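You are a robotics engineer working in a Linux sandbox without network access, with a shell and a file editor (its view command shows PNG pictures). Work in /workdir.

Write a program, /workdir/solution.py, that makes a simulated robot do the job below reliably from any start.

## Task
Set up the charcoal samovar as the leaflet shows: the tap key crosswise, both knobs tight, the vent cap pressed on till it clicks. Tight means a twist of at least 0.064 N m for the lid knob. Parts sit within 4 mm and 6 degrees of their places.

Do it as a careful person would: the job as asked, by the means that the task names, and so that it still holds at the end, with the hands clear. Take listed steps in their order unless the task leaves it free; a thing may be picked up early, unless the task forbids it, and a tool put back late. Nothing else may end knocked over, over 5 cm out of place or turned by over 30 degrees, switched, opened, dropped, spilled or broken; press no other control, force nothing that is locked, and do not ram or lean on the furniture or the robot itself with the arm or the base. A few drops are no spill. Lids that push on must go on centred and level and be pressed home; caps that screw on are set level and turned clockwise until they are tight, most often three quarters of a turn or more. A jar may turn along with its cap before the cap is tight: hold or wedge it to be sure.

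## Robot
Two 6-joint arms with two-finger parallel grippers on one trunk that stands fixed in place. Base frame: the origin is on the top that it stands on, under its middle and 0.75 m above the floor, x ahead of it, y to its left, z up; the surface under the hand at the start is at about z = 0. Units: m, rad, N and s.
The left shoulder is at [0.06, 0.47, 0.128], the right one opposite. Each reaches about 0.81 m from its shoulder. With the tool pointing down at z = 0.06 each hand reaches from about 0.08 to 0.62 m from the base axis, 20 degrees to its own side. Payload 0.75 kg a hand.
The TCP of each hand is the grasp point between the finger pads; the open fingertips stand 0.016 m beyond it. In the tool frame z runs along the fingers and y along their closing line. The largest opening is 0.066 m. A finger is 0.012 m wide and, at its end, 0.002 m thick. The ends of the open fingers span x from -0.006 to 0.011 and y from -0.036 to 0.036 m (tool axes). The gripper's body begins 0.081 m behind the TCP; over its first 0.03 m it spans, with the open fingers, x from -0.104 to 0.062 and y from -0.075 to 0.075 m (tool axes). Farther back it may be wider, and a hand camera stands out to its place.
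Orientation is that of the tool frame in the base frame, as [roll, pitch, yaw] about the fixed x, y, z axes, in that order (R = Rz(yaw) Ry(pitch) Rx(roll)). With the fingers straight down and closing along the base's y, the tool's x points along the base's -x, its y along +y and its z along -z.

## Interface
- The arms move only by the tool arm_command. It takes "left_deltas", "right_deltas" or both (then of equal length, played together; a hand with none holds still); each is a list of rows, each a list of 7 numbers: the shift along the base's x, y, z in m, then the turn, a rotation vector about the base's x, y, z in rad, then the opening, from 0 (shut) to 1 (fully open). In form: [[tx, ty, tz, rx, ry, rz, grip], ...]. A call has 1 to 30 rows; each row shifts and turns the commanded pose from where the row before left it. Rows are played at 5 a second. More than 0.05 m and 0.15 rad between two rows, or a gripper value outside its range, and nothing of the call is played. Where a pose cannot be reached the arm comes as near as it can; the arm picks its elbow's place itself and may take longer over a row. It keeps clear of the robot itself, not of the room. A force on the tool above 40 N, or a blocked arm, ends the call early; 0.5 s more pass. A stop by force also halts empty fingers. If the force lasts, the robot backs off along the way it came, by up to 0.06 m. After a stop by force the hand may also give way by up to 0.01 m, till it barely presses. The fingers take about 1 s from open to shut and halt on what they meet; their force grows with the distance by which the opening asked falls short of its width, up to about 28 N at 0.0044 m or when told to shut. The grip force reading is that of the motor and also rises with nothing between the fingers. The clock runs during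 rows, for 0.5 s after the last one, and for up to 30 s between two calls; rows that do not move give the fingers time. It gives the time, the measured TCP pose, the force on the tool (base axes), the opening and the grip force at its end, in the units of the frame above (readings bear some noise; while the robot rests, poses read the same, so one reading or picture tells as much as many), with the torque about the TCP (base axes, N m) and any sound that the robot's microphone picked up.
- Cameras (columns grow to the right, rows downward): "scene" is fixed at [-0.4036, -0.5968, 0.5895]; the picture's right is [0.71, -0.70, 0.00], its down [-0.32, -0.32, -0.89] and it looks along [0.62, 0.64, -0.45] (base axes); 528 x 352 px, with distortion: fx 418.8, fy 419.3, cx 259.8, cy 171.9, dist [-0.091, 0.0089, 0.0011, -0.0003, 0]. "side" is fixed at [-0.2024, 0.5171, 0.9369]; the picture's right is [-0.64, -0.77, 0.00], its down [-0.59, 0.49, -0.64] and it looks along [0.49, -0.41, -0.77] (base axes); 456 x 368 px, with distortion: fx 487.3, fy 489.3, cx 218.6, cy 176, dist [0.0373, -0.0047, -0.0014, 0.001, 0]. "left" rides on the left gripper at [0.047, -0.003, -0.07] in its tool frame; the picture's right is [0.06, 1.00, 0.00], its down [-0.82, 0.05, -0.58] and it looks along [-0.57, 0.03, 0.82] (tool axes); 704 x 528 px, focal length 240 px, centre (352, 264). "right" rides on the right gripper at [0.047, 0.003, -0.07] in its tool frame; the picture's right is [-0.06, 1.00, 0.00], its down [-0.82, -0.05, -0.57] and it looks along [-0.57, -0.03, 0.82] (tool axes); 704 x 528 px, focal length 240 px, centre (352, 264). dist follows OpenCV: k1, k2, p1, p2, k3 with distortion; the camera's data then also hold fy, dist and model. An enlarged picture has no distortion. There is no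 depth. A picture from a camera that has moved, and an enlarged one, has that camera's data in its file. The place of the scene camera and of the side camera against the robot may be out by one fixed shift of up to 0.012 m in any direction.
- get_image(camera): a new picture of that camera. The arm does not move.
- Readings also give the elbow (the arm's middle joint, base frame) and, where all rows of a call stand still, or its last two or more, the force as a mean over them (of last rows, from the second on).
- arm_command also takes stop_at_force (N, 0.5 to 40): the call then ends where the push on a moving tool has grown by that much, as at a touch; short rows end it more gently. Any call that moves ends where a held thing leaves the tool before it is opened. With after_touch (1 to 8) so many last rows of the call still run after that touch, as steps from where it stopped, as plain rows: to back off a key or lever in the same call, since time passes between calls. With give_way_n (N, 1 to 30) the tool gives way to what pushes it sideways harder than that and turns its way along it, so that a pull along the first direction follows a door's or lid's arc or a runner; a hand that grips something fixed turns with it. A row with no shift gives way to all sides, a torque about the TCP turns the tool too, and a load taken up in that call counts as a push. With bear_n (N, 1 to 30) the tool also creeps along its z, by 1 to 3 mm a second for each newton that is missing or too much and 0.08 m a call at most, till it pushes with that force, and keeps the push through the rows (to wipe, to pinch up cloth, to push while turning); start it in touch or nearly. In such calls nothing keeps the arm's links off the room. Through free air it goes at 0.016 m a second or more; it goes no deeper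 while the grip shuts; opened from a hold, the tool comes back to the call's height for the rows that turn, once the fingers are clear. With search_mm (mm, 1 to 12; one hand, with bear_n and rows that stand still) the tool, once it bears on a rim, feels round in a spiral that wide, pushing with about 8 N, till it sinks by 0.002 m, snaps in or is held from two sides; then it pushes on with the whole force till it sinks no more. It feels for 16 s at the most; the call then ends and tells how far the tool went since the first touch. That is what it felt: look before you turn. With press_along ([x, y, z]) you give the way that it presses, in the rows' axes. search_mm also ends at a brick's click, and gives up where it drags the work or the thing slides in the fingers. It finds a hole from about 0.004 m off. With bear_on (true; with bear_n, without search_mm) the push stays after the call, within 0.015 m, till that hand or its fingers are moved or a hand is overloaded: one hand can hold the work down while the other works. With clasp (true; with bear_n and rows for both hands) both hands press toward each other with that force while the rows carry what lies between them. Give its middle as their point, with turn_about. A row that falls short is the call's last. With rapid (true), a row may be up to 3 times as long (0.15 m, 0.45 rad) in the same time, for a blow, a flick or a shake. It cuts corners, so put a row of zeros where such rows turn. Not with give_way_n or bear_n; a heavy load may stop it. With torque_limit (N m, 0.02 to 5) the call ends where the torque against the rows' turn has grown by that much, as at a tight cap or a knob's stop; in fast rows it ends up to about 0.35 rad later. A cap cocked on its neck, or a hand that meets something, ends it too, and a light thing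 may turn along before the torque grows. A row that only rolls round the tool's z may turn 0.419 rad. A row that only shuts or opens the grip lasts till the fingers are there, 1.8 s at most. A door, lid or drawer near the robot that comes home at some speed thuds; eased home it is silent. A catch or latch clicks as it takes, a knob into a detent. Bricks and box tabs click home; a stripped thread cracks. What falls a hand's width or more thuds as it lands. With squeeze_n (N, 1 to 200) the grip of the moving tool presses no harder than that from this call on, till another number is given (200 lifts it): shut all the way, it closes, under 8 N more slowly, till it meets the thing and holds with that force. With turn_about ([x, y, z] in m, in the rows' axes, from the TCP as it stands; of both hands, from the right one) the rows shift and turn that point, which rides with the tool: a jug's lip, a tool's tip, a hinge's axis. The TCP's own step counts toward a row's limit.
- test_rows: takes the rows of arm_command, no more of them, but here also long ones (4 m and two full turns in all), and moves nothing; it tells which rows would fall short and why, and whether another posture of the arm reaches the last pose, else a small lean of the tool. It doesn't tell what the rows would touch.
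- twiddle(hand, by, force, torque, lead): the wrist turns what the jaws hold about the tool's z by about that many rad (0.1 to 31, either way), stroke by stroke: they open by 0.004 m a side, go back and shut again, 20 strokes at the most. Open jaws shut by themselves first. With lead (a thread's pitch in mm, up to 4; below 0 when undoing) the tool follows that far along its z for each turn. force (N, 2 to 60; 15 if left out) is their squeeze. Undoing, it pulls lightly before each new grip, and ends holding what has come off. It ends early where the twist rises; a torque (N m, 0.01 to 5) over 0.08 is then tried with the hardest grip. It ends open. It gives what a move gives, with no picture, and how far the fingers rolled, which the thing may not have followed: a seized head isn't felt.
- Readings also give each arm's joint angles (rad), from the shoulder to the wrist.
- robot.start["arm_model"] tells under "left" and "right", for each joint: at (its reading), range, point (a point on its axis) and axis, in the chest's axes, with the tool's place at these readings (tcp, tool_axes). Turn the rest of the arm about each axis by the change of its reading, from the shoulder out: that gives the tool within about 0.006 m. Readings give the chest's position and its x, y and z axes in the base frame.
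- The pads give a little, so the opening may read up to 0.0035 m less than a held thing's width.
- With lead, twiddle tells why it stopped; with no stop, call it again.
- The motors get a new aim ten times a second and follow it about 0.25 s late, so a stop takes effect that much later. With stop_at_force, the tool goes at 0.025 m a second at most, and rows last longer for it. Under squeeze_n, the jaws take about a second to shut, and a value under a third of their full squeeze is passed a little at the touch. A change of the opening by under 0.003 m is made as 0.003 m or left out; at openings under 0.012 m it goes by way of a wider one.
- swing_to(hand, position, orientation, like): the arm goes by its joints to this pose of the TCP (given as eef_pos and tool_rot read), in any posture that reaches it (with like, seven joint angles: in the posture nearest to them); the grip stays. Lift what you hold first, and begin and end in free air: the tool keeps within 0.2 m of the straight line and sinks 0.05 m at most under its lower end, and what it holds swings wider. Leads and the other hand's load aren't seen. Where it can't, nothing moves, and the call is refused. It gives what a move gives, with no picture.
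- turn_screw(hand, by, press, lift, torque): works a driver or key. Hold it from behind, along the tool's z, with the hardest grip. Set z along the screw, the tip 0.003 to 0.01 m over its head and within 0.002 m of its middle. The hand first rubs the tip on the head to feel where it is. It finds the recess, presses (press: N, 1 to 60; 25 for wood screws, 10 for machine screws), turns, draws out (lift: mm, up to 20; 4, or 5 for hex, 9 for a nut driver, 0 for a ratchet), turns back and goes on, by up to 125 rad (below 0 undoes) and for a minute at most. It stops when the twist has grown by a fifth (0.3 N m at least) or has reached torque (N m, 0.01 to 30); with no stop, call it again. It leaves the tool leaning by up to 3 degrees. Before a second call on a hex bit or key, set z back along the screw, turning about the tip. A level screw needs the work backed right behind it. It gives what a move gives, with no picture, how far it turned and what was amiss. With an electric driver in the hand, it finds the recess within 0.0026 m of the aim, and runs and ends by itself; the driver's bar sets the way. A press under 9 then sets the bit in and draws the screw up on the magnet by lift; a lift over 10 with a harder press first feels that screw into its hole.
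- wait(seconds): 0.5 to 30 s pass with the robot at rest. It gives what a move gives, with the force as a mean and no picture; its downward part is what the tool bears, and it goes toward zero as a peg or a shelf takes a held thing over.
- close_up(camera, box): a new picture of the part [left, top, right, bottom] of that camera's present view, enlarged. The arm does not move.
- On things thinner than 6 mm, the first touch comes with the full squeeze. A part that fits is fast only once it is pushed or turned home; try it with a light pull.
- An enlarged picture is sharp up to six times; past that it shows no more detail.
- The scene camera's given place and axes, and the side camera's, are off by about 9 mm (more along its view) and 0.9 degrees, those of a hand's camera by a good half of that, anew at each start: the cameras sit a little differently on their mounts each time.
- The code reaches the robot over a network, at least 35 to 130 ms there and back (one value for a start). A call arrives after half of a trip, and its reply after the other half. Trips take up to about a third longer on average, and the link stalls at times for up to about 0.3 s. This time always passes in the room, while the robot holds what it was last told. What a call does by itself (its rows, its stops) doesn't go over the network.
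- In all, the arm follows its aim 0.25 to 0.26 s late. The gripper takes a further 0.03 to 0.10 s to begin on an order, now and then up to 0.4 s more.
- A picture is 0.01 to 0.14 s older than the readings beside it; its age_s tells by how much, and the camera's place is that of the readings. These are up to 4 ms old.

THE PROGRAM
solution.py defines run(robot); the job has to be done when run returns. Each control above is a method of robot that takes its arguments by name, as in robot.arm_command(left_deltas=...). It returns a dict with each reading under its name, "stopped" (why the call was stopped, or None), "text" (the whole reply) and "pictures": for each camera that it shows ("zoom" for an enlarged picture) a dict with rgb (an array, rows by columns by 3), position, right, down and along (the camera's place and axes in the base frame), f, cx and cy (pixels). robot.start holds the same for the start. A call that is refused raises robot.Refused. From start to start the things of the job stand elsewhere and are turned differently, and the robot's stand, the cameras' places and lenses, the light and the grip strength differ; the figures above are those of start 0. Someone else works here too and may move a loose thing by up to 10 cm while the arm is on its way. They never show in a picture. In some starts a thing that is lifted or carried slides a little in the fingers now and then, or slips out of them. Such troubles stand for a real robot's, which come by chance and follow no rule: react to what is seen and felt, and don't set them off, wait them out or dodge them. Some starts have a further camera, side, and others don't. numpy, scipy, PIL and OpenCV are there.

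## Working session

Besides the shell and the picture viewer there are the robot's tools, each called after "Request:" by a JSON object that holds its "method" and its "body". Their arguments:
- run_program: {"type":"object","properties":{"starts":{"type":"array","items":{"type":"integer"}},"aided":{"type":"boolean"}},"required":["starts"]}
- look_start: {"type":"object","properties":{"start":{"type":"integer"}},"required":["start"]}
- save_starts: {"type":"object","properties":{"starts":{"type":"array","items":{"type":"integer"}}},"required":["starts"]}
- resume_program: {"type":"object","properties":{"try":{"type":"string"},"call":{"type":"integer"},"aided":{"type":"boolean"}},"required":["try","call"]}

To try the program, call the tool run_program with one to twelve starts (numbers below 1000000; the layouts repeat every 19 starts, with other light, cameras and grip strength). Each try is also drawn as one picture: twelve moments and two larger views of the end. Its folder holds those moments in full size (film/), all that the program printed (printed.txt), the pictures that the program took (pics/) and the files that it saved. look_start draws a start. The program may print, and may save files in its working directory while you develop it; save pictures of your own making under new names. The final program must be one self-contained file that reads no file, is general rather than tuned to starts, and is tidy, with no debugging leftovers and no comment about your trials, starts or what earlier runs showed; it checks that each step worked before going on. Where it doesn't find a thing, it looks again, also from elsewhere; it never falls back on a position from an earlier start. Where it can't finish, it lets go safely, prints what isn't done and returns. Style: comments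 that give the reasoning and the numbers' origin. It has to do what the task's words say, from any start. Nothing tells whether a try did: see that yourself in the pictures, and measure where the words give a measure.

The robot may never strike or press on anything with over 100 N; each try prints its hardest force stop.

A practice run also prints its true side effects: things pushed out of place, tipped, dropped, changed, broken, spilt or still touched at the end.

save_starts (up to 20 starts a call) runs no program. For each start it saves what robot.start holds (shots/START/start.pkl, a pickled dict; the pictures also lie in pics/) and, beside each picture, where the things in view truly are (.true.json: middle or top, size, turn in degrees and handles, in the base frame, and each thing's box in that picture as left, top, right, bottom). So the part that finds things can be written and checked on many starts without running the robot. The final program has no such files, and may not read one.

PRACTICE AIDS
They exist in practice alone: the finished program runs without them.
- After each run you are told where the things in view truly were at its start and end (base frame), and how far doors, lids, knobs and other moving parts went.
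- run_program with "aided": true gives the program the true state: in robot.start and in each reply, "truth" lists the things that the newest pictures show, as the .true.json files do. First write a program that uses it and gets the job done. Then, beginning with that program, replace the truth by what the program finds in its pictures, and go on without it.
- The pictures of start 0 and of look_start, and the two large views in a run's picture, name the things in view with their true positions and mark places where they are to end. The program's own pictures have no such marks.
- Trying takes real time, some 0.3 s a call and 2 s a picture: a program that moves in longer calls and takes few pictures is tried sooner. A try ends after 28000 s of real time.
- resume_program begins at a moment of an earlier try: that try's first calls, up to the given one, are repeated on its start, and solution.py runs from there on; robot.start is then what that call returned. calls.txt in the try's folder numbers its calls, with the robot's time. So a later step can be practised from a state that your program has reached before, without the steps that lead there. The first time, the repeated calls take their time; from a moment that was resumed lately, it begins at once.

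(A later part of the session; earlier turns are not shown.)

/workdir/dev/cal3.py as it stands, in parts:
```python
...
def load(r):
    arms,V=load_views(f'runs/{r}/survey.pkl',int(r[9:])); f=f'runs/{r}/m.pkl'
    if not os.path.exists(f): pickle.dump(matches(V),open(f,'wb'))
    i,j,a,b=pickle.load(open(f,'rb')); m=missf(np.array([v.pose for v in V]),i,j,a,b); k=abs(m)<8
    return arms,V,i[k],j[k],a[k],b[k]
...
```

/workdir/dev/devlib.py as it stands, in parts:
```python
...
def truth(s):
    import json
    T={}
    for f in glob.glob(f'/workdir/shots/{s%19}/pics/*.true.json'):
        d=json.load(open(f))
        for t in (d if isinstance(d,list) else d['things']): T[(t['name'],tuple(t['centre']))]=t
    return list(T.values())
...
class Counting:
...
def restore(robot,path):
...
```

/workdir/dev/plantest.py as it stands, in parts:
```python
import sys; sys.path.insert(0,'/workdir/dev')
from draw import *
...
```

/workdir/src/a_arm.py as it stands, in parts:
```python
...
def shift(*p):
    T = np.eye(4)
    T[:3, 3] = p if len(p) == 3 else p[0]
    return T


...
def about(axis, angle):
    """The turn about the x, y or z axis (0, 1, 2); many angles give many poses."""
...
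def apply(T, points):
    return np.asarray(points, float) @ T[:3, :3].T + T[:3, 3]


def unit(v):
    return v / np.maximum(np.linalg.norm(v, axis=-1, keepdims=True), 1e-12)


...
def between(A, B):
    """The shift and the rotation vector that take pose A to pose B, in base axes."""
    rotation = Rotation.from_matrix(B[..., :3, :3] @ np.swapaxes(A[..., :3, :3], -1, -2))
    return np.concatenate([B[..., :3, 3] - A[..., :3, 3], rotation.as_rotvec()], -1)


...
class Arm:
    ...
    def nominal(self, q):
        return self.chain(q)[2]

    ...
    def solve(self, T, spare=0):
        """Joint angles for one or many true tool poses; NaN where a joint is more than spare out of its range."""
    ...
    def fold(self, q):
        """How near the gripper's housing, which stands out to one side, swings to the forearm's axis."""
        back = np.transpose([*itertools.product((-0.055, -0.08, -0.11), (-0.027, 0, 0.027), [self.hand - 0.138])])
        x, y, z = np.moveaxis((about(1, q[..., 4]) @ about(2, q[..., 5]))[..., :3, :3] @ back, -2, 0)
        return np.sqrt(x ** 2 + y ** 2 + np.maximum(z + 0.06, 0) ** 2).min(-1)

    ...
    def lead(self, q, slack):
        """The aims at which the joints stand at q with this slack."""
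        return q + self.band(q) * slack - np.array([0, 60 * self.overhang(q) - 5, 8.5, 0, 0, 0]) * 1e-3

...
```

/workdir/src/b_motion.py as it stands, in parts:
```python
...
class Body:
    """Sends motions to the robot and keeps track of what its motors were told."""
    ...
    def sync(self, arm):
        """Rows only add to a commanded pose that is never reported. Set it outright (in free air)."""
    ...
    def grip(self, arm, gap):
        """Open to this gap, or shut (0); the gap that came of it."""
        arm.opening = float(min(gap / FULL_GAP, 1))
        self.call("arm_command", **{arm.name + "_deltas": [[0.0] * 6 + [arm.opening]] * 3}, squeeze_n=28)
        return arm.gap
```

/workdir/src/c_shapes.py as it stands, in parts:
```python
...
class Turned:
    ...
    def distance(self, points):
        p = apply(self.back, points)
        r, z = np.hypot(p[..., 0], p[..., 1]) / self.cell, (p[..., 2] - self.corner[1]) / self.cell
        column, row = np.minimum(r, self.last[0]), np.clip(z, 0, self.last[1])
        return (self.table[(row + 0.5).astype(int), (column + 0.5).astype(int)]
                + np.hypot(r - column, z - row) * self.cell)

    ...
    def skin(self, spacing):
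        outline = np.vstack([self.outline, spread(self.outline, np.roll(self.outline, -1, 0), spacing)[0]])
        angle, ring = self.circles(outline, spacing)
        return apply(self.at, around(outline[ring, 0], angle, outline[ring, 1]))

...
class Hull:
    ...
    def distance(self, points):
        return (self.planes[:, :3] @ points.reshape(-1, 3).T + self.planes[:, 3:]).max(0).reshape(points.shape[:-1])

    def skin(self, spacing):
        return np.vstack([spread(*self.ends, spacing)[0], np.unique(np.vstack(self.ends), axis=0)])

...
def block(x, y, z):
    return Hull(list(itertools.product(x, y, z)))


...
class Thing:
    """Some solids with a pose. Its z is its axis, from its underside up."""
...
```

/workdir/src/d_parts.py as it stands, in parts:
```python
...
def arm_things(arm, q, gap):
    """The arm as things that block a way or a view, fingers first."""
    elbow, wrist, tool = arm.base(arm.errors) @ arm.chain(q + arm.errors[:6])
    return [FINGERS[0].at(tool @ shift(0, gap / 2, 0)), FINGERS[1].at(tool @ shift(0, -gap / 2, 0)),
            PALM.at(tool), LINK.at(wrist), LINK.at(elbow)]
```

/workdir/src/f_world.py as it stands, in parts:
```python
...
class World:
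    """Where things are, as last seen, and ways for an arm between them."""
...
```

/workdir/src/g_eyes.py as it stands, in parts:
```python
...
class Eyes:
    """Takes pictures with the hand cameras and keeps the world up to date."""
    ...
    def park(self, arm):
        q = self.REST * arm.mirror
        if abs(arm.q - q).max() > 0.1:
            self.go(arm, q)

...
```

```bash
cd /workdir; cat src/e_vision.py
```

```text
# ---------------------------------------------------------------- pictures

class View:
    """A picture from a hand's camera, with the joint angles that it was taken at."""

    def __init__(self, arm, other, picture):
        self.arm, self.rgb = arm, picture["rgb"]
        self.focal, self.centre = picture["f"], np.array([picture["cx"], picture["cy"]]) - 0.5
        stated = np.eye(4)
        stated[:3] = np.transpose([picture[key] for key in ("right", "down", "along", "position")])
        self.q = arm.refined(arm.q, stated, Arm.CAMERA[arm.name])
        self.postures = [(arm, self.q, arm.gap), (other, other.q, other.gap)]
        self.smooth = cv2.GaussianBlur(self.rgb, (0, 0), 0.8)
        self.place()

    def place(self):
        self.pose = self.arm.tool(self.q) @ self.arm.mount()
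        self.eye = self.pose[:3, 3]
        self.arms = [thing for posture in self.postures for thing in arm_things(*posture)]

    def shift(self, T):
        """Correct the camera's pose by this motion."""
        self.pose = T @ self.pose
        self.eye = self.pose[:3, 3]

    def project(self, points):
        """Pixels, and pixels to a metre there."""
        local = (points - self.eye) @ self.pose[:3, :3]
        scale = self.focal / np.maximum(local[..., 2], 1e-3)
        return self.centre + local[..., :2] * scale[..., None], scale

    def shows(self, pixels, border=3):
        return ((pixels > border) & (pixels < np.array(self.rgb.shape[1::-1]) - 1 - border)).all(-1)

    def sees(self, points, things):
        """Which points are in the picture and not behind a thing or an arm?"""
        seen = self.shows(self.project(points)[0])
        for thing, margin in [(t, -0.3 * MM) for t in things] + [(t, 1.5 * MM) for t in self.arms]:
            if seen.any():
                seen[seen] = ~thing.hides(points[seen], self.eye, margin)
        return seen

    def tint(self, colour):
        """How well each pixel has this colour, 0 to 1. Ratios of channels don't change with shade."""
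        red, green, blue = np.moveaxis(np.log(self.smooth + np.float32(8)) - self.arm.cast, 2, 0)
        if colour == BRASS:  # green over blue is 0.5 to 1 on brass, 0.3 on the board
            margin = np.minimum(green - blue - 0.42, 0.75 - red + green)
        elif colour == RED:  # red over green is 1 and more on the teapot, 0.4 on the board
            margin = np.minimum(red - green - 0.62, 0.3 - green + blue)
        else:
            margin = np.minimum(0.19 - np.hypot(red - green, green - blue), 0.5 * (np.log(115) - green))
        return np.clip(0.5 + margin / 0.16, 0, 1).astype(np.float32)

    def cover(self, things):
        """A picture that is 0 where these things or the arms are, and 1 elsewhere."""
        free = np.ones(self.rgb.shape[:2], np.uint8)
        for thing in [*things, *self.arms]:
            for piece in [piece for solid in thing.solids for piece in solid.pieces()]:
                pixels, scale = self.project(apply(thing.pose, piece))
                ahead = scale < self.focal / 0.004
                if ahead.sum() > 2:
                    cv2.fillConvexPoly(free, cv2.convexHull(pixels[ahead].clip(-2e4, 2e4).astype(np.int32)), 0)
        return cv2.erode(free, np.ones((3, 3)), iterations=int(self.focal / 120)).astype(np.float32)


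def wide_pixels(camera, points):
    """Where points lie in the whole picture of a hand camera with this pose (or these poses)."""
    local = (points - camera[..., None, :3, 3]) @ camera[..., :3, :3]
    return [352, 264] + 240 * local[..., :2] / np.maximum(local[..., 2:], 1e-3)


def in_sight(points, camera, things):
    """Which of the points would a hand camera with this pose see past these things?"""
    seen = (abs(wide_pixels(camera, points) - [352, 264]) < [340, 250]).all(1)
    for thing in things:
        if seen.any():
            seen[seen] = ~thing.hides(points[seen], camera[:3, 3], 0)
    return seen


def sample(image, pixels):
    """The image's values at an array of pixels (rows, columns, 2)."""
    return cv2.remap(image, pixels.astype(np.float32), None, cv2.INTER_LINEAR, borderMode=cv2.BORDER_REPLICATE)


def matches(views):
    """Rays to the same feature from two views: both views' numbers and both rays, as arrays."""
    sift, features = cv2.SIFT_create(1200, contrastThreshold=0.03), []
    for view in views:
        keys, codes = sift.detectAndCompute(cv2.cvtColor(view.rgb, cv2.COLOR_RGB2GRAY), None)
        pixels = cv2.KeyPoint_convert(keys) - 0.25  # SIFT's doubled first octave shifts them by this
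        features.append((np.c_[(pixels - view.centre) / view.focal, np.ones(len(keys))],
                         np.sqrt(codes / codes.sum(1, keepdims=True))))
    found = []
    for i, j in itertools.combinations(range(len(views)), 2):
        likeness = features[i][1] @ features[j][1].T
        each, best = np.arange(len(likeness)), likeness.argmax(1)
        first = likeness[each, best]
        good = first >= likeness.max(0)[best]
        likeness[each, best] = 0
        good &= 1 - first < 0.6 * (1 - likeness.max(1))  # Lowe's ratio test, squared
        a, b = features[i][0][good], features[j][0][best[good]]
        stays = np.linalg.norm(a - b, axis=1) < 0.015  # the hand's own fingers
        found.append(np.c_[np.tile([i, j], (len(a), 1)), a, b][~stays])
    found = np.vstack(found)
    return found[:, 0].astype(int), found[:, 1].astype(int), found[:, 2:5], found[:, 5:]


def calibrate(arms, views):
    """Find the joints' zeros and the cameras' mounts at which matched rays meet.

    The motors' readings are off by degrees, but by the same in every posture. Returns the
    points where the rays met.
    """
    i, j, a, b = matches(views)
    owner, q = np.array([arms.index(v.arm) for v in views]), np.array([v.q for v in views])
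    # How far each error is expected to go, from the data sheet. It settles what rays can't show.
    expected = np.tile([1.5 * DEG, 0.5 * DEG, 0.5 * DEG] + [4 * DEG] * 3 + [5 * MM] * 3 + [0.4 * DEG] * 3
                       + [1 * MM] * 3 + [0.2 * DEG] * 2, 2)

    def rays(errors):
        poses = np.zeros((len(views), 4, 4))
        for k, (arm, own) in enumerate(zip(arms, errors.reshape(2, -1))):
            poses[owner == k] = arm.tool(q[owner == k], own) @ arm.mount(own)
        R, eye = poses[:, :3, :3], poses[:, :3, 3]
        u, v = np.einsum("nij,nj->ni", R[i], a), np.einsum("nij,nj->ni", R[j], b)
        across = np.cross(eye[i] - eye[j], v), np.cross(eye[i] - eye[j], u)
        slope = [np.einsum("nij,ni->nj", R[k][:, :, :2], c) for k, c in zip((i, j), across)]
        miss = views[0].focal * (u * across[0]).sum(1) / np.linalg.norm(np.hstack(slope), axis=1)
        return miss, eye[i], unit(u), eye[j], unit(v)

    errors = np.concatenate([arm.errors for arm in arms])
    for scale in (20, 10, 5, 3, 2, 1, 1, 0.6, 0.6, 0.4, 0.4, 0.4, 0.4):
        miss = rays(errors)[0]
        J = np.transpose([rays(errors + step)[0] - miss for step in np.eye(len(errors)) * 1e-6]) / 1e-6
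        # Neighbouring matches share their errors, so each counts as a tenth of a measurement.
        weight = 0.1 / (scale ** 2 + miss ** 2) * (abs(miss) < 5 * scale)
        errors = errors - np.linalg.solve(J.T * weight @ J + np.diag(expected ** -2.0),
                                          J.T @ (weight * miss) + errors / expected ** 2)
    for arm, own in zip(arms, errors.reshape(2, -1)):
        arm.errors = own
        # The fingers, low in every picture, are grey: they tell the camera's colour cast.
        grey = np.log(np.median([v.smooth[400:460, 150:200] for v in views if v.arm is arm], (0, 1, 2)) + 8)
        arm.cast = grey - grey.mean()
    for view in views:
        view.place()
    miss, p, u, r, v = rays(errors)
    normal = np.cross(u, v)
    square = (normal ** 2).sum(1) + 1e-12
    reach = (np.cross(r - p, v) * normal).sum(1) / square
    good = (abs(miss) < 0.7) & (square > np.sin(8 * DEG) ** 2) & (reach > 0)
    return (p + reach[:, None] * u)[good]


# ---------------------------------------------------------------- fitting a shape to its edges

FIXED = 1e-5  # as a doubt: this stays as it is
SURE = 0.48  # a part's mean agreement is 0.55 to 0.85 where it is, and under 0.4 on anything else


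def clearest(thing, views, others, count):
    """Those views that show the thing largest and most whole."""
    points = apply(thing.pose, thing.skin(thing.radius / 2))
    return sorted(views, key=lambda v: -v.sees(points, others).mean() * v.project(thing.middle)[1])[:count]


def outline(thing, view, others, spacing, solids=None):
    """Points and directions of those edges of the thing that the view should show."""
    eye = apply(inv(thing.pose), view.eye)
    points, ways = map(np.vstack, zip(*[solid.edges(eye, spacing) for solid in solids or thing.solids]))
    points, ways = apply(thing.pose, points), ways @ thing.pose[:3, :3].T
    seen = view.sees(points, [thing, *others])
    return points[seen], ways[seen]


def edge_clues(thing, view, others, reach, solids=None):
    """Search across each edge of the thing that the view should show for edges in the picture.

    Returns, for each point on an edge, how a shift and turn of the thing moves it across the
    edge, and the offsets (both in metres at the thing) and strengths of the picture's edges.
    """
    points, ways = outline(thing, view, others, np.clip(thing.radius / 22, 1 * MM, 4 * MM), solids)
    if not len(points):
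        return np.zeros((0, 6)), np.zeros((0, 4)), np.zeros((0, 4)), 1.0
    across = unit(np.cross(points - view.eye, ways))
    pixels = view.project(points)[0]
    along = unit(view.project(points + 1e-4 * ways)[0] - pixels)
    normal = along[:, ::-1] * [1, -1]
    scale = ((view.project(points + 1e-4 * across)[0] - pixels) * normal).sum(1) / 1e-4
    half = int(np.clip(reach * np.median(abs(scale)), 3, 40)) + 2
    steps = np.arange(-half, half + 1.0)
    line = pixels[:, None] + steps[:, None] * normal[:, None]
    colour = sum(sample(view.smooth, line + k * along[:, None]).astype(np.float32) for k in (-1.5, 0, 1.5)) / 3
    contrast = np.linalg.norm(colour[:, 2:] - colour[:, :-2], axis=2) / (colour[:, 1:-1].mean(2) + 40)
    left, middle, right = contrast[:, :-2], contrast[:, 1:-1], contrast[:, 2:]
    peak = (middle > left) & (middle >= right) & view.shows(line[:, 2:-2], 0)
    offset = steps[2:-2] + 0.5 * (left - right) / np.minimum(left - 2 * middle + right, -1e-6)
    # The grain gives contrasts of up to 0.03; from 0.2 on an edge is as sure as it gets.
    strength = np.where(peak, np.clip((middle - 0.03) / 0.17, 0, 1) ** 0.5, 0)
    best = np.argsort(-strength * np.exp(-(steps[2:-2] / half) ** 2), 1)[:, :4]
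    return (np.c_[across, np.cross(points - thing.middle, across)],
            np.take_along_axis(offset, best, 1) / scale[:, None], np.take_along_axis(strength, best, 1),
            1 / np.median(abs(scale)))


def agreement(thing, views, others, solids=None, blur=0.4 * MM):
    """For each point on the thing's edges, 0 to 1: do the pictures have an edge there?"""
    result = [np.zeros(3)]  # a thing that is hardly seen is not confirmed
    for view in views:
        _, offset, strength, pixel = edge_clues(thing, view, others, 2 * blur, solids)
        result.append((strength * np.exp(-0.5 * (offset / max(blur, 0.7 * pixel)) ** 2)).max(1))
    return np.concatenate(result)


def fit(thing, views, others=(), reaches=(4, 2, 1), solids=None, doubt=(10 * MM, 15 * DEG, 15 * DEG)):
    """The thing, moved so that its edges lie on the pictures'.

    reaches: how far to search, round by round (mm). doubt: how unsure its place, tilt and yaw are.
    """
    first = thing
    prior = np.repeat(doubt, (3, 2, 1)) ** -2.0
    for reach in np.array(reaches) * MM:
        clues = [edge_clues(thing, view, others, reach, solids) for view in views]
        J, offset, strength = (np.vstack([clue[k] for clue in clues]) for k in range(3))
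        pixel = np.concatenate([np.full(len(clue[0]), clue[3]) for clue in clues])
        gone = between(first.pose @ shift(first.centre), thing.pose @ shift(thing.centre))
        step = np.zeros(6)
        for share in (0.6, 0.5, 0.4, 0.35, 0.3, 0.25, 0.25, 0.25):
            blur = np.maximum(share * reach, 0.6 * pixel)
            miss = offset - (J @ step)[:, None]
            belief = strength * np.exp(-0.5 * (miss / blur[:, None]) ** 2)
            belief /= (belief.sum(1, keepdims=True) + 0.2) * blur[:, None] ** 2 * 10
            step += np.linalg.solve(J.T * belief.sum(1) @ J + np.diag(prior),
                                    J.T @ (belief * miss).sum(1) - prior * (gone + step))
        thing = thing.at(moved(thing.pose @ shift(thing.centre), step) @ shift(-thing.centre))
    return thing


def spun(thing, views, others):
    """The thing, turned about its axis to where its handles, studs and the like are seen."""
    def merit(twin, blur):
        return (agreement(twin, views, others, twin.solids[1:], blur) - 0.3).sum()

    best = max([thing.at(thing.pose @ T) for T in about(2, np.arange(0, 360, 4) * DEG)],
               key=lambda twin: merit(twin, 1.5 * MM))
    # Pairs of studs and handles look the same half a turn on; only a close fit tells which it is.
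    return max([fit(best.at(best.pose @ about(2, angle)), views, others, (3, 2, 1.5, 1)) for angle in (0, np.pi)],
               key=lambda twin: merit(twin, 0.5 * MM))


def edge_maps(view, zoom):
    """The picture, shrunk, as eight maps: is there an edge near here that runs this way?"""
    small = cv2.resize(view.rgb, None, fx=zoom, fy=zoom, interpolation=cv2.INTER_AREA).astype(np.float32)
    small = cv2.GaussianBlur(small, (0, 0), 0.5)
    x, y = (cv2.Sobel(small, -1, *order) / 4 / (small.mean(2, keepdims=True) + 40) for order in ((1, 0), (0, 1)))
    square = (x * x + y * y).sum(2) + 1e-9
    strength = np.clip((np.sqrt(square) - 0.06) / 0.2, 0, 1)
    maps = [strength * (((y * np.cos(angle) - x * np.sin(angle)) ** 2).sum(2) / square) ** 4
            for angle in np.arange(8) * np.pi / 8]
    return np.array([cv2.GaussianBlur(cv2.dilate(m.astype(np.float32), np.ones((3, 3))), (0, 0), 1) for m in maps])


def search(guesses, views, others, span):
    """Slide each guess by up to span (x, y, z) to where its edges match best; best first."""
    thing = guesses[0]
    cell = np.clip(thing.radius / 30, 0.5 * MM, 2.5 * MM)
    shifts = np.array(list(itertools.product(*[np.arange(-s, s + cell, 1.5 * cell) for s in span])))
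    scores = np.zeros((len(guesses), len(shifts)))
    for view in views:
        centre, scale = view.project(thing.middle)
        zoom = min(1, 1 / (scale * cell))
        offsets = np.rint((view.project(thing.middle + shifts)[0] - centre) * zoom).astype(int).clip(-70, 70)
        reach = abs(offsets).max() + 1
        maps = np.pad(edge_maps(view, zoom), [(0, 0), (reach, reach + 1), (reach, reach + 1)])
        windows = np.lib.stride_tricks.sliding_window_view(maps, (2 * reach + 1,) * 2, (1, 2))
        for score, guess in zip(scores, guesses):
            points, ways = outline(guess, view, others, 5 * cell)
            pixels = view.project(points)[0]
            along = view.project(points + 1e-4 * ways)[0] - pixels
            way = np.rint(np.arctan2(along[:, 1], along[:, 0]) * 8 / np.pi).astype(int) % 8
            column, row = ((pixels + 0.5) * zoom).astype(int).T
            total = windows[way, row, column].sum(0) / (len(way) + 5)
            score += total[offsets[:, 1] + reach, offsets[:, 0] + reach]
    return [guesses[k].at(shift(shifts[scores[k].argmax()]) @ guesses[k].pose) for k in np.argsort(-scores.max(1))]


def ways_to_lie(thing, place, floor):
    """The thing on the floor at this place (x, y), in each way that it may have come to rest."""
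    skin, guesses = thing.skin(thing.radius / 6), []
    for tilt in thing.tilts:
        count = 36 if abs(np.sin(tilt)) > 0.5 or not (thing.round or tilt) else 8 if abs(np.sin(tilt)) > 0.1 else 1
        for yaw in np.arange(count) * 2 * np.pi / count:
            T = about(2, yaw) @ about(1, tilt) @ shift(-thing.centre)
            guesses.append(thing.at(shift(*place, floor - apply(T, skin)[:, 2].min()) @ T))
    return guesses


def recognise(guesses, views, others, span, spin=True):
    """The best fit that one of the guesses leads to, and how well the pictures agree with it."""
    best, merit = guesses[0], 0
    for guess in search(guesses, views, others, span)[:5]:
        thing = fit(guess, views, others, [*np.array([2.5, 1.6, 1]) * np.clip(guess.radius / 0.025, 1, 2.5), 1.5, 1])
        score = agreement(thing, views, others).mean()
        if score > merit:
            best, merit = thing, score
        if merit > 0.7:
            break
    if spin and len(best.solids) > 2:
        best = spun(best, views, others)
    return best, agreement(best, views, others).mean()


# ---------------------------------------------------------------- finding a part by its colour

class Votes:
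    """A grid of cells, each with the share of the views in which it has a colour."""

    def __init__(self, views, colour, others, low, high, cell):
        self.low, self.cell = np.array(low), cell
        grid = np.stack(np.meshgrid(*map(np.arange, low, high, [cell] * 3), indexing="ij"), -1)
        flat = grid.astype(np.float32).reshape(len(grid), -1, 3)
        total = 0
        for view in views:
            free = view.cover(others)
            pixels, scale = view.project(flat)
            total = total + (scale < view.focal / 0.02)[..., None] * cv2.remap(
                np.dstack([view.tint(colour) * free, free]), pixels.astype(np.float32), None, cv2.INTER_LINEAR)
        votes, seen = np.moveaxis(total.reshape(*grid.shape[:3], 2), -1, 0)
        # A cell that few views show is neither surely filled nor surely empty.
        doubt = min(0.7, 0.1 * len(views))
        self.surely = (votes / (seen + doubt)) ** 2
        self.maybe = ((votes + doubt) / (seen + doubt)) ** 2

    def cells(self, points):
        index = np.rint((points - self.low) / self.cell).astype(int).clip(0, np.array(self.surely.shape) - 1)
        return tuple(np.moveaxis(index, -1, 0))

    def peaks(self, radius, count):
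        """The middles (x, y) of the strongest patches of about this radius."""
        size = 0.4 * radius / self.cell
        flat = (cv2.GaussianBlur(self.surely.max(2).astype(np.float32), (0, 0), size)
                - 0.5 * cv2.GaussianBlur(self.maybe.max(2).astype(np.float32), (0, 0), 3 * size))
        tops = np.argwhere(flat >= cv2.dilate(flat, np.ones((int(4 * size) | 1,) * 2)))
        return self.low[:2] + self.cell * tops[np.argsort(-flat[tuple(tops.T)])[:count]]

    def guess(self, thing, place, floor):
        """How well the thing, lying at its best near this place, fills the cells, and the thing so."""
        random = np.random.default_rng(0)
        skin = random.permutation(thing.skin(thing.radius / 10))[:150]
        shell = thing.centre + random.uniform(-1, 1, (6000, 3)) * (thing.radius + 4 * self.cell)
        apart = thing.at(np.eye(4)).distance(shell)
        shell = shell[(apart > 1.5 * self.cell) & (apart < 4 * self.cell)][:150]
        steps = np.arange(-4, 5) * max(0.08 * thing.radius, self.cell)
        shifts = np.array(list(itertools.product(place[0] + steps, place[1] + steps,
                                                 floor + np.array([0, 4, 8]) * MM)))[:, None]
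        found = []
        for tilt in thing.tilts:
            for yaw in [0] if thing.round and abs(np.sin(tilt)) < 0.1 else np.arange(0, 360, 30) * DEG:
                T = about(2, yaw) @ about(1, tilt) @ shift(-thing.centre)
                T = shift(0, 0, -apply(T, skin)[:, 2].min()) @ T
                outside = apply(T, shell)
                score = (self.surely[self.cells(apply(T, skin) + shifts)].mean(1)
                         - self.maybe[self.cells(outside[outside[:, 2] > 0] + shifts)].mean(1))
                found.append((score.max(), thing.at(shift(shifts[score.argmax(), 0]) @ T, rough=True)))
        return max(found, key=lambda guess: guess[0])


def leaning_board(points):
    """The leaflet: the steep plane on which most of the points lie, as a slab down to the table."""
    points = points[(abs(points - [0.4, 0, 0.17]) < [0.4, 0.65, 0.14]).all(1)]
    random, best = np.random.default_rng(0), points[:0]
    for a, b, c in random.choice(points, (300, 3)) if len(points) else []:
        normal = unit(np.cross(b - a, c - a))
        on = points[abs((points - a) @ normal) < 3 * MM]
        if 0.01 < abs(normal[2]) < 0.7 and len(on) > len(best):
            best, facing = on, normal * np.sign(normal[2])
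    if len(best) < 40:
        return None
    across = unit(np.cross(UP, facing))
    rise, middle = np.cross(facing, across), best.mean(0)
    ends = np.percentile((best - middle) @ across, [1, 99]) + [-0.03, 0.03]  # its margins are blank
    top = np.percentile(best[:, 2], 99) + 0.025
    face = np.array([middle + end * across + (z - middle[2]) / rise[2] * rise for end in ends for z in (0, top)])
    return Thing("leaflet", [Hull(np.vstack([face, face * [1, 1, 0] - 0.07 * facing * [1, 1, 0]]) / MM)])
```

```bash
cd /workdir; cat > /tmp/t20.py <<'E'
import sys; sys.path.insert(0,'/workdir/dev')
from devlib import *
import re
O=pickle.load(open('runs/046_start0/probe.pkl','rb'))
st=pickle.load(open('shots/0/start.pkl','rb')); a=Arm('right',st)
bad=np.array(['body' in o[3] for o in O]); fall=np.array(['fall' in o[3] for o in O])
print(bad.sum(),fall.sum())
from collections import Counter
print(Counter(re.sub(r'[-\d.]+','N',o[3]) for o in O).most_common(6))
for name,gf in (('own',lambda g:g),('full',lambda g:.066),('zero',lambda g:0)):
    D=[]
    for T,g,d,t in O:
        th=arm_things(a,a.solve(T),gf(g)); D.append([TRUNK.distance(apply(t.pose,t.skin(.003))).min() for t in th[:3]])
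    D=np.array(D)*1e3; f=D[:,:2].min(1); p=D[:,2]
    print(name,[(lo,int(((f>=lo)&(f<lo+3)&(p>20)).sum()),int(bad[(f>=lo)&(f<lo+3)&(p>20)].sum())) for lo in range(-24,30,3)])
for o in [o for o in O if 'body' in o[3]][:12]: print(o[0][:3,3]*1e3,o[1],np.array(o[2])*1e3,o[3])
E
python3 /tmp/t20.py
```

```text
87 95
[('every row is in reach', 305), ("right hand would fall short: row N (row N: the arm would meet the robot's body; short by N m and N rad; no clear posture reaches the last pose from here; it does with the tool turned by [N, N, N] rad about the base axes)", 59), ("right hand would fall short: row N (row N: the arm would meet the robot's body; short by N m and N rad; no clear posture reaches the last pose from here)", 21), ('right hand would fall short: row N, N (row N: joint N at its end (N is at the shoulder); short by N m and N rad; another posture of the arm reaches the last pose)', 4), ("right hand would fall short: row N, N (row N: the arm would meet the robot's body; short by N m and N rad; no clear posture reaches the last pose from here; it does with the tool turned by [N, N, N] rad about the base axes)", 3), ("right hand would fall short: row N, N (row N: the arm would meet the robot's body; short by N m and N rad; another posture of the arm reaches the last pose)", 3)]
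own [(-24, 0, 0), (-21, 0, 0), (-18, 0, 0), (-15, 0, 0), (-12, 0, 0), (-9, 0, 0), (-6, 3, 2), (-3, 23, 13), (0, 11, 6), (3, 13, 2), (6, 19, 3), (9, 17, 5), (12, 21, 3), (15, 12, 0), (18, 21, 1), (21, 18, 0), (24, 16, 0), (27, 19, 0)]
full [(-24, 1, 1), (-21, 0, 0), (-18, 0, 0), (-15, 2, 2), (-12, 6, 6), (-9, 6, 5), (-6, 11, 7), (-3, 17, 11), (0, 10, 3), (3, 17, 0), (6, 22, 0), (9, 15, 0), (12, 16, 0), (15, 28, 0), (18, 16, 0), (21, 21, 0), (24, 7, 0), (27, 14, 0)]
zero [(-24, 0, 0), (-21, 0, 0), (-18, 0, 0), (-15, 1, 1), (-12, 1, 0), (-9, 0, 0), (-6, 2, 1), (-3, 5, 0), (0, 4, 3), (3, 11, 4), (6, 8, 3), (9, 9, 2), (12, 14, 4), (15, 14, 3), (18, 15, 6), (21, 17, 4), (24, 14, 1), (27, 22, 3)]
[  8.44 -93.17  15.27] 0.04 [ 4.1 60.  17.1] right hand would fall short: row 2 (row 2: the arm would meet the robot's body; short by 0.01 m and 0.0 rad; no clear posture reaches the last pose from here; it does with the tool turned by [0.14, 0.157, -0.157] rad about the base axes)
[ 78.19 -65.23  52.09] 0.066 [-3.82 60.    7.64] right hand would fall short: row 2 (row 2: the arm would meet the robot's body; short by 0.006 m and 0.0 rad; no clear posture reaches the last pose from here; it does with the tool turned by [-0.105, 0.227, -0.052] rad about the base axes)
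[ 64.33 -35.87  69.52] 0.02 [ 0.42 30.28  1.36] right hand would fall short: row 2 (row 2: the arm would meet the robot's body; short by 0.011 m and 0.0 rad; no clear posture reaches the last pose from here; it does with the tool turned by [0.122, 0.506, 0.07] rad about the base axes)
[ 54.   -29.36  68.53] 0.02 [ 6.7 -3.7 60. ] right hand would fall short: row 2 (row 2: the arm would meet the robot's body; short by 0.004 m and 0.0 rad; no clear posture reaches the last pose from here; it does with the tool turned by [-0.175, 0.087, 0.175] rad about the base axes)
[ 68.98 -50.79  53.34] 0.02 [ 7.35 42.6  -2.72] right hand would fall short: row 2 (row 2: the arm would meet the robot's body; short by 0.008 m and 0.0 rad; no clear posture reaches the last pose from here; it does with the tool turned by [-0.314, 0.419, 0.017] rad about the base axes)
[  8.99 -68.8   65.65] 0.04 [-0.85 25.86 23.74] right hand would fall short: row 2 (row 2: the arm would meet the robot's body; short by 0.004 m and 0.0 rad; no clear posture reaches the last pose from here; it does with the tool turned by [0.436, 0.227, 0.157] rad about the base axes)
[ 88.71 -15.88  35.76] 0.02 [19.88 44.01 27.53] right hand would fall short: row 2 (row 2: the arm would meet the robot's body; short by 0.003 m and 0.0 rad; no clear posture reaches the last pose from here; it does with the tool turned by [0.017, 0.524, 0.035] rad about the base axes)
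[ 47.72 -41.66  55.39] 0.066 [-2.64 24.23 44.56] right hand would fall short: row 2 (row 2: the arm would meet the robot's body; short by 0.004 m and 0.0 rad; no clear posture reaches the last pose from here; it does with the tool turned by [-0.209, 0.087, 0.122] rad about the base axes)
[  4.97 -51.43  49.96] 0.04 [-0.28 -4.22 -3.41] right hand would fall short: row 1, 2 (row 1: the arm would meet the robot's body; short by 0.027 m and 0.209 rad; no clear posture reaches the last pose from here; it does with the tool turned by [0.07, -0.244, -0.035] rad about the base axes)
[84.28  6.57 35.48] 0.04 [ 1.26 42.62 17.42] right hand would fall short: row 2 (row 2: the arm would meet the robot's body; short by 0.008 m and 0.0 rad; no clear posture reaches the last pose from here; it does with the tool turned by [0.332, 0.401, -0.052] rad about the base axes)
[ 56.53 -84.17  10.01] 0.04 [ 9.62 60.   -0.57] right hand would fall short: row 2 (row 2: the arm would meet the robot's body; short by 0.009 m and 0.0 rad; no clear posture reaches the last pose from here; it does with the tool turned by [0.0, 0.262, 0.0] rad about the base axes)
[  1.55 -89.48  34.68] 0.02 [12.46 46.71  7.91] right hand would fall short: row 2 (row 2: the arm would meet the robot's body; short by 0.01 m and 0.0 rad; no clear posture reaches the last pose from here)
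```

```bash
cd /workdir; awk '/saved s5/{f=1} f' runs/045_start53/printed.txt | cut -c1-330 | head -60
```

```text
saved s5 at call 783 t 1376.9
 recount vent cap 0.37
 inspect vent cap [ 234.  -115.8   15.2] 88.59 0.82
 inspect second knob [ 52.1 -29.7  11.1] 74.38 0.77
second knob 16.0 [306.1 275.8  13.3] left False 9.43 lean 90.0 [24. 46.]
 sight second knob [ 0.5 -1.9  0.1  0.2  0.   0.6] 0.83
 at [-0.6 -0.2 -3.2 11.6  6.1 -0.6]
 gap 14.3
   # 836 arm_command stopped in row 4 (left hand): the held thing left the tool; the commanded pose is now the measured one
Mishap: the left arm was stopped: stopped in row 4 (left hand): the held thing left the tool; the commanded pose is now the measured one
review [-0.3  0.6  1.3  0.  -0.   4.5] 0.41
 base samovar [ 0.8 -1.4 -1.7 -0.   0.  -2.7] 0.61
 locate ring lid [ 0.4 -1.  -1.5 -1.3 -3.5 -9.5] 0.68
check ring lid [-1.4  0.5  0.3] 0.33 0.1
 inspect second knob [ 46.9 -34.9  12.1] 91.98 0.78
second knob 32.1 [ 150.6 -193.3   19.1] right False 7.48 lean 90.0 [62.1 62.1]
 sight second knob [-0.1  0.7 -0.1  2.6 -2.4  2.2] 0.76
 at [-0.3 -0.2 -0.2 -0.7  0.8  2.1]
 gap 31.3
   # 898 ["right hand out of reach, approached as far as the arm can: row 1 (row 1: the arm would meet the robot's body; short by 0.015 m and 0.017 rad)"]
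Mishap: the right arm was stopped: it fell short
Mishap: the right arm was stopped: right hand would fall short: row 1, 2, 3, 4, 6, 7, 8 (row 1: the arm would meet the robot's body; short by 0.005 m and 0.017 rad; no clear posture reaches the last pose from here; it does with the tool turned by [-0.175, -0.192, -0.017] rad about the base axes)
Mishap: the right arm was stopped: right hand would fall short: row 1, 2, 3, 4, 7, 8 (row 1: the arm would meet the robot's body; short by 0.005 m and 0.017 rad; no clear posture reaches the last pose from here)
Mishap: the right arm was stopped: right hand would fall short: row 1, 12 (row 1: the arm would meet the robot's body; short by 0.007 m and 0.017 rad; no clear posture reaches the last pose from here)
Mishap: the right arm was stopped: right hand would fall short: row 1, 2, 3, 4, 5, 6, 7, 8, 9, 10, 14, 15, 16, 17, 18, 19 (row 1: the arm would meet the robot's body; short by 0.012 m and 0.035 rad; no clear posture reaches the last pose from here)
Not done: screw the second knob tight; set the ring lid straight again; press the vent cap on; see that the ring lid is still straight; put the crown on; put the teapot on; put the teapot's lid on; see that the tap key is still crosswise
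```

```bash
cd /workdir; sed -n '826,838p;886,902p' runs/045_start53/calls.txt | cut -c1-400; ls runs/045_start53 | head -30; ls runs/045_start53/pics | tail -12
```

```text
826 1473.8 s arm_command
827 1475.0 s arm_command
828 1476.2 s arm_command
829 1477.5 s arm_command
830 1478.7 s arm_command
831 1479.9 s arm_command
832 1481.1 s arm_command
833 1482.3 s arm_command
834 1483.8 s arm_command
835 1485.4 s arm_command
836 1487.1 s arm_command
837 1488.5 s arm_command
838 1490.1 s arm_command
886 1601.1 s arm_command
887 1602.3 s arm_command
888 1603.5 s arm_command
889 1604.8 s arm_command
890 1606.2 s arm_command
891 1606.3 s close_up
892 1608.0 s arm_command
893 1609.4 s arm_command
894 1610.6 s arm_command
895 1612.0 s arm_command
896 1613.2 s arm_command
897 1614.9 s arm_command
898 1615.7 s arm_command
899 1616.6 s swing_to
900 1616.7 s test_rows
901 1616.9 s test_rows
902 1617.1 s test_rows
calls.txt
film
film.png
k1.pkl
k10.pkl
k10t.pkl
k11.pkl
k11t.pkl
k12.pkl
k12t.pkl
k13.pkl
k13t.pkl
k14.pkl
k14t.pkl
k15.pkl
k15t.pkl
k16.pkl
k16t.pkl
k17.pkl
k17t.pkl
k1t.pkl
k2.pkl
k2t.pkl
k3.pkl
k3t.pkl
k4.pkl
k4t.pkl
k5.pkl
k5t.pkl
k6.pkl
921_left.json
921_left.png
926_right.json
926_right.png
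929_zoom.json
929_zoom.png
932_zoom.json
932_zoom.png
935_zoom.json
935_zoom.png
951_zoom.json
951_zoom.png
```

```bash
cd /workdir; cat > solution.py <<'E'
import sys; sys.path.insert(0,'/workdir/dev')
from devlib import *
def run(robot):
    b=Body(Counting(robot)); w=World(b.arms); e=Eyes(b,w); rng=np.random.default_rng(1); out=[]
    w.things={"unknown": Thing("unknown", [block((200, 800), (-250, 250), (0, 255))])}
    e.park(b.arms[0]); a=b.arms[1]
    T0=shift(.11,-.09,.16)@about(2,.8)@DOWN
    e.go(a,a.solve(T0)); b.sync(a)
    P0=a.nominal(a.aim); S=[]
    while len(S)<300:
        ang=rng.uniform(-1.3,.1); r=rng.uniform(.045,.085); z=rng.uniform(.01,.04)
        T=shift(r*np.cos(ang),r*np.sin(ang),z)@about(2,ang)@about(1,rng.uniform(0,.8))@about(0,rng.normal(0,.2))@about(2,rng.choice([0,np.pi])+rng.normal(0,.6))@DOWN
        q=a.solve(T); B=shift(.05*np.cos(ang),.05*np.sin(ang),.03)@T
        if not np.isfinite(q).all() or not np.isfinite(a.solve(B)).all() or abs(q-a.q)[5]>2.2 or a.fold(q)<.06: continue
        d=[TRUNK.distance(apply(t.pose,t.skin(.003))).min() for t in arm_things(a,q,.066)[:3]]
        if -.015<min(d[:2])<.012 and d[2]>.015: S.append((T,B,d))
    for gap in (.066,0):
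        b.grip(a,gap)
        for T,B,d in S:
            rows=np.c_[between(np.array([P0,B]),np.array([B,T])),[gap/.066]*2]
            try: t=robot.test_rows(right_deltas=rows.tolist())['text']
            except robot.Refused as x: t='refused '+str(x)
            out.append((T,gap,d,t))
    pickle.dump(out,open('probe.pkl','wb'))
E
```

```text
(no output)
```

Request:
{"method": "run_program", "body": {"starts": [0]}}

```text
start 0: the program ran to its end; ended at 51 s after 609 calls; force stops 0; side effects: none; picture: runs/047_start0/film.png
truly, at the start (base frame, m): tap key middle [0.225, 0.125, 0.039], turned -117.0 degrees; ring lid middle [0.335, 0.197, 0.023], turned -90.0 degrees; samovar crown middle [0.198, 0.25, 0.028], turned -17.0 degrees; small teapot middle [0.359, -0.255, 0.046], turned 51.0 degrees; small teapot lid middle [0.169, -0.298, 0.024], turned -36.0 degrees; lid knob middle [0.223, -0.223, 0.021], turned -19.0 degrees; lid knob middle [0.145, -0.211, 0.021], turned 110.0 degrees; steam vent cap middle [0.118, 0.107, 0.01], turned -134.0 degrees; charcoal samovar middle [0.269, -0.025, 0.125], turned -90.0 degrees; tea board middle [0.275, -0.025, 0.017], turned -90.0 degrees; charcoal samovar leaflet middle [0.539, 0.28, 0.133], turned -91.0 degrees
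truly, at the end (base frame, m): tap key middle [0.225, 0.125, 0.039], turned -117.0 degrees; ring lid middle [0.335, 0.197, 0.023], turned -90.0 degrees; samovar crown middle [0.198, 0.25, 0.028], turned -17.0 degrees; small teapot middle [0.359, -0.255, 0.046], turned 51.0 degrees; small teapot lid middle [0.169, -0.298, 0.024], turned -36.0 degrees; lid knob middle [0.223, -0.223, 0.021], turned -19.0 degrees; lid knob middle [0.145, -0.211, 0.021], turned 110.0 degrees; steam vent cap middle [0.118, 0.107, 0.01], turned -134.0 degrees; charcoal samovar middle [0.269, -0.025, 0.125], turned -90.0 degrees; tea board middle [0.275, -0.025, 0.017], turned -90.0 degrees; charcoal samovar leaflet middle [0.539, 0.28, 0.133], turned -91.0 degrees; scrap tray middle [0.035, 0.645, 0.014], turned -90.0 degrees
```

```bash
cd /workdir; cat > /tmp/t21.py <<'E'
import sys; sys.path.insert(0,'/workdir/dev')
from devlib import *
import re
O=pickle.load(open('runs/047_start0/probe.pkl','rb'))
st=pickle.load(open('shots/0/start.pkl','rb')); a=Arm('right',st)
for half in (O[:300],O[300:]):
    bad=np.array(['body' in o[3] for o in half]); print('gap',half[0][1],bad.sum())
    for name,g in (('full',.066),('zero',0)):
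        D=np.array([[TRUNK.distance(apply(t.pose,t.skin(.003))).min() for t in arm_things(a,a.solve(o[0]),g)[:3]] for o in half])*1e3; f=D[:,:2].min(1)
        print(name,[(lo,int(((f>=lo)&(f<lo+2)).sum()),int(bad[(f>=lo)&(f<lo+2)].sum())) for lo in range(-14,22,2)])
E
python3 /tmp/t21.py
```

```text
gap 0.066 181
full [(-14, 28, 28), (-12, 23, 22), (-10, 26, 25), (-8, 29, 27), (-6, 22, 20), (-4, 30, 28), (-2, 14, 11), (0, 25, 7), (2, 17, 3), (4, 24, 0), (6, 16, 0), (8, 19, 0), (10, 17, 0), (12, 0, 0), (14, 0, 0), (16, 0, 0), (18, 0, 0), (20, 0, 0)]
zero [(-14, 12, 11), (-12, 19, 16), (-10, 8, 7), (-8, 19, 14), (-6, 14, 9), (-4, 18, 11), (-2, 12, 9), (0, 23, 17), (2, 16, 7), (4, 26, 10), (6, 23, 11), (8, 17, 10), (10, 15, 6), (12, 18, 8), (14, 16, 9), (16, 10, 0), (18, 4, 1), (20, 6, 3)]
gap 0 112
full [(-14, 28, 20), (-12, 23, 10), (-10, 26, 14), (-8, 29, 20), (-6, 22, 6), (-4, 30, 11), (-2, 14, 6), (0, 25, 9), (2, 17, 2), (4, 24, 5), (6, 16, 1), (8, 19, 0), (10, 17, 0), (12, 0, 0), (14, 0, 0), (16, 0, 0), (18, 0, 0), (20, 0, 0)]
zero [(-14, 12, 12), (-12, 19, 19), (-10, 8, 8), (-8, 19, 18), (-6, 14, 11), (-4, 18, 13), (-2, 12, 6), (0, 23, 4), (2, 16, 0), (4, 26, 0), (6, 23, 0), (8, 17, 0), (10, 15, 0), (12, 18, 0), (14, 16, 0), (16, 10, 0), (18, 4, 0), (20, 6, 0)]
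```

```bash
cd /workdir; cat dev/plantest.py; python3 - <<'E'
import sys; sys.path.insert(0,'/workdir/dev')
from devlib import *
for s in range(19):
    for t in truth(s):
        c=np.array(t['centre'])
        if np.hypot(*c[:2])<.15: print(s,t['name'],c*1e3,t.get('tilt'),t.get('yaw'),round(np.hypot(*c[:2])*1e3))
E
ls runs | tr '\n' ' '
```

```text
import sys; sys.path.insert(0,'/workdir/dev')
from draw import *
np.set_printoptions(precision=0)
def world_of(s):
    st=pickle.load(open(f'/workdir/shots/{s}/start.pkl','rb')); arms=[Arm(n,st) for n in('left','right')]; w=World(arms); T=truth(s); k=0
    for a in arms: a.q=Eyes.REST*a.mirror
    c=[t for t in T if t['name']=='charcoal samovar'][0]['centre']; S=shift(c[0]+.041,c[1],.008)
    for t in (SAMOVAR.at(S),BOARD.at(S@shift(-.035,0,0)),STAND.at(S@shift(-.035,0,0))): w.things[t.name]=t
    for P in (KEY,LID,KNOB,CAP,CROWN,POT,POT_LID):
        for i,t in enumerate([t for t in T if t['name']==NAMES[P.name]]):
            R=about(2,(t['yaw']+90)*DEG)@about(1,t['tilt']*DEG) if t['tilt']>60 or P.round else about(2,(t['yaw']+90)*DEG)
            sk=P.skin(.003); p=shift(t['centre'])@R@shift(-(sk.min(0)+sk.max(0))/2); n=P.name+(str(i) if P is KNOB else '')
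            z=apply(p,sk); low=min(z[:,2].min(),w.things['board'].distance(z).min()); w.things[n]=P.at(shift(0,0,-low)@p,n)
    l=[t for t in T if 'leaflet' in t['name']][0]['centre']; x,y=l[0]*1e3,l[1]*1e3
    w.things['leaflet']=Thing('leaflet',[Hull([(x+dx,y+dy,z) for dy in(-215,215) for dx,z in((-97,0),(97,0),(30,270),(97,270))])])
    return w,S
if __name__=='__main__':
  for s in map(int,sys.argv[1:]):
    print('\n',s,end=' '); w,S=world_of(s); L=S@shift(0,0,.179)
    for n,g,rise,lean in (('tap key',S@shift(-SOCKET,0,.094),.035,180),('ring lid',L,.058,60),('knob0',L@shift(0,STUD,.011),.022,180),('knob1',L@shift(0,-STUD,.011),.022,180),('vent cap',L@shift(-VENT,0,.011),.02,180),('crown',S@shift(0,0,.2077),.038,60),('teapot',S@shift(0,0,.2397),.018,60),('teapot lid',S@shift(0,0,.308),.018,60)):
        if n not in w.things: continue
        o=[]; t0=time.time()
        try:
          for k in range(3):
            m,final=plan(w,w.things[n],g,rise); w.things[n]=w.things[n].at(m.goal)
            o.append(f"{m.arm.name[0]}{np.arccos(-m.grasp[2,2])/DEG:.0f}/{m.cost:.1f}"+(('' if w.things[n].round or abs(wrap(2*yaw_of(m.goal)))<.1 else f' yaw{yaw_of(m.goal)/DEG:.0f}') if final else f' at {m.goal[:2,3]*1e3} t{tilt_of(m.goal)/DEG:.0f}')+f' w{m.width*1e3:.0f}')
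            if final: break
        except Trouble as e: o.append('NONE'); w.things[n]=w.things[n].at(g)
        print(n[-6:],'>'.join(o),'%.0fs'%(time.time()-t0),end='; ',flush=True)
2 lid knob [   0. -146.   13.] 93 32.0 146
9 lid knob [  94. -106.   13.] 93 -48.0 142
9 steam vent cap [112. -15.  11.] 0 154.0 113
12 lid knob [102.  48.  13.] 93 159.0 113
15 lid knob [ 54. -30.  12.] 75 66.0 62
16 lid knob [94. 48. 13.] 93 -165.0 106
18 lid knob [124. -83.  20.] 93 62.0 149
002_start1 003_start5 004_start5 005_start5 006_start5 006_start7 007_start5 008_start5 009_start5 010_start5 011_start0 011_start3 012_start0 012_start1 012_start12 012_start3 012_start7 012_start8 013_start0 013_start1 013_start12 013_start13 013_start3 013_start8 014_start0 015_start0 016_start0 016_start1 017_start0 018_start0 019_start0 020_start0 021_start0 022_start0 023_start0 024_start0 025_start0 026_start0 027_start0 028_start0 029_start0 030_start0 031_start0 032_start0 033_start0 034_start0 035_start1 035_start4 036_start4 037_start1 038_start10 038_start15 038_start17 038_start2 038_start27 038_start9 039_start17 039_start2 039_start27 040_start17 040_start2 040_start27 041_start11 041_start14 041_start16 041_start18 041_start34 041_start6 042_start11 043_start12 043_start14 043_start3 043_start34 043_start5 043_start8 044_start19 044_start20 044_start22 044_start23 044_start26 044_start32 045_start24 045_start31 045_start33 045_start35 045_start41 045_start42 045_start46 045_start53 046_start0 047_start0 
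```

```bash
cd /workdir; python3 - <<'E'
import sys; sys.path.insert(0,'/workdir/dev')
from devlib import *
class Rb: Refused=Exception
for f in sorted(glob.glob('runs/04[2345]*/s1.state')+glob.glob('runs/03[6789]*/s1.state')):
    b,w,x=restore(Rb,f); out=[]
    for a in b.arms:
        for roll in (0,np.pi):
            T=shift(.054,-.03,.012)@about(2,-.5)@about(1,.3)@about(2,roll)@DOWN; q=a.solve(T)
            if np.isfinite(q).all():
                d=a.nominal(a.lead(q,np.zeros(6)))[:3,3]-T[:3,3]; out.append(round(d[:2]@unit(np.array([.054,-.03]))*1e3,1))
            else: out.append(None)
    print(f,out)
E
```

```text
runs/038_start10/s1.state [np.float64(5.6), np.float64(5.6), np.float64(-7.1), np.float64(-7.1)]
runs/038_start15/s1.state [np.float64(6.1), np.float64(6.1), np.float64(-4.8), np.float64(-4.8)]
runs/038_start17/s1.state [np.float64(1.3), np.float64(1.3), np.float64(3.7), np.float64(3.7)]
runs/038_start2/s1.state [np.float64(3.1), np.float64(3.1), np.float64(-7.7), np.float64(-7.7)]
runs/038_start27/s1.state [np.float64(1.9), np.float64(1.9), np.float64(-5.4), np.float64(-5.4)]
runs/038_start9/s1.state [np.float64(4.2), np.float64(4.2), np.float64(-0.1), np.float64(-0.1)]
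runs/043_start12/s1.state [np.float64(3.7), np.float64(3.7), np.float64(-3.5), np.float64(-3.5)]
runs/043_start14/s1.state [np.float64(1.1), np.float64(1.1), np.float64(2.6), np.float64(2.6)]
runs/043_start3/s1.state [np.float64(2.6), np.float64(2.6), np.float64(0.6), np.float64(0.6)]
runs/043_start34/s1.state [np.float64(6.1), np.float64(6.1), np.float64(-4.7), np.float64(-4.7)]
runs/043_start5/s1.state [np.float64(-2.6), np.float64(-2.6), np.float64(1.0), np.float64(1.0)]
runs/043_start8/s1.state [np.float64(2.0), np.float64(2.0), np.float64(-6.2), np.float64(-6.2)]
runs/044_start19/s1.state [np.float64(4.8), np.float64(4.8), np.float64(-4.3), np.float64(-4.3)]
runs/044_start20/s1.state [np.float64(2.3), np.float64(2.3), np.float64(3.3), np.float64(3.3)]
runs/044_start22/s1.state [np.float64(2.5), np.float64(2.5), np.float64(0.5), np.float64(0.5)]
runs/044_start23/s1.state [np.float64(0.3), np.float64(0.3), np.float64(2.5), np.float64(2.5)]
runs/044_start26/s1.state [np.float64(3.0), np.float64(3.0), np.float64(1.2), np.float64(1.2)]
runs/044_start32/s1.state [np.float64(-0.8), np.float64(-0.8), np.float64(3.9), np.float64(3.9)]
runs/045_start24/s1.state [np.float64(-3.1), np.float64(-3.1), np.float64(0.8), np.float64(0.8)]
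runs/045_start31/s1.state [np.float64(4.1), np.float64(4.1), np.float64(-4.2), np.float64(-4.2)]
runs/045_start33/s1.state [np.float64(1.3), np.float64(1.3), np.float64(3.4), np.float64(3.4)]
runs/045_start35/s1.state [np.float64(3.5), np.float64(3.5), np.float64(1.0), np.float64(1.0)]
runs/045_start41/s1.state [np.float64(2.5), np.float64(2.5), np.float64(0.5), np.float64(0.5)]
runs/045_start42/s1.state [np.float64(-0.2), np.float64(-0.2), np.float64(3.0), np.float64(3.0)]
runs/045_start46/s1.state [np.float64(2.1), np.float64(2.1), np.float64(-6.2), np.float64(-6.2)]
runs/045_start53/s1.state [np.float64(5.5), np.float64(5.5), np.float64(-4.3), np.float64(-4.3)]
```

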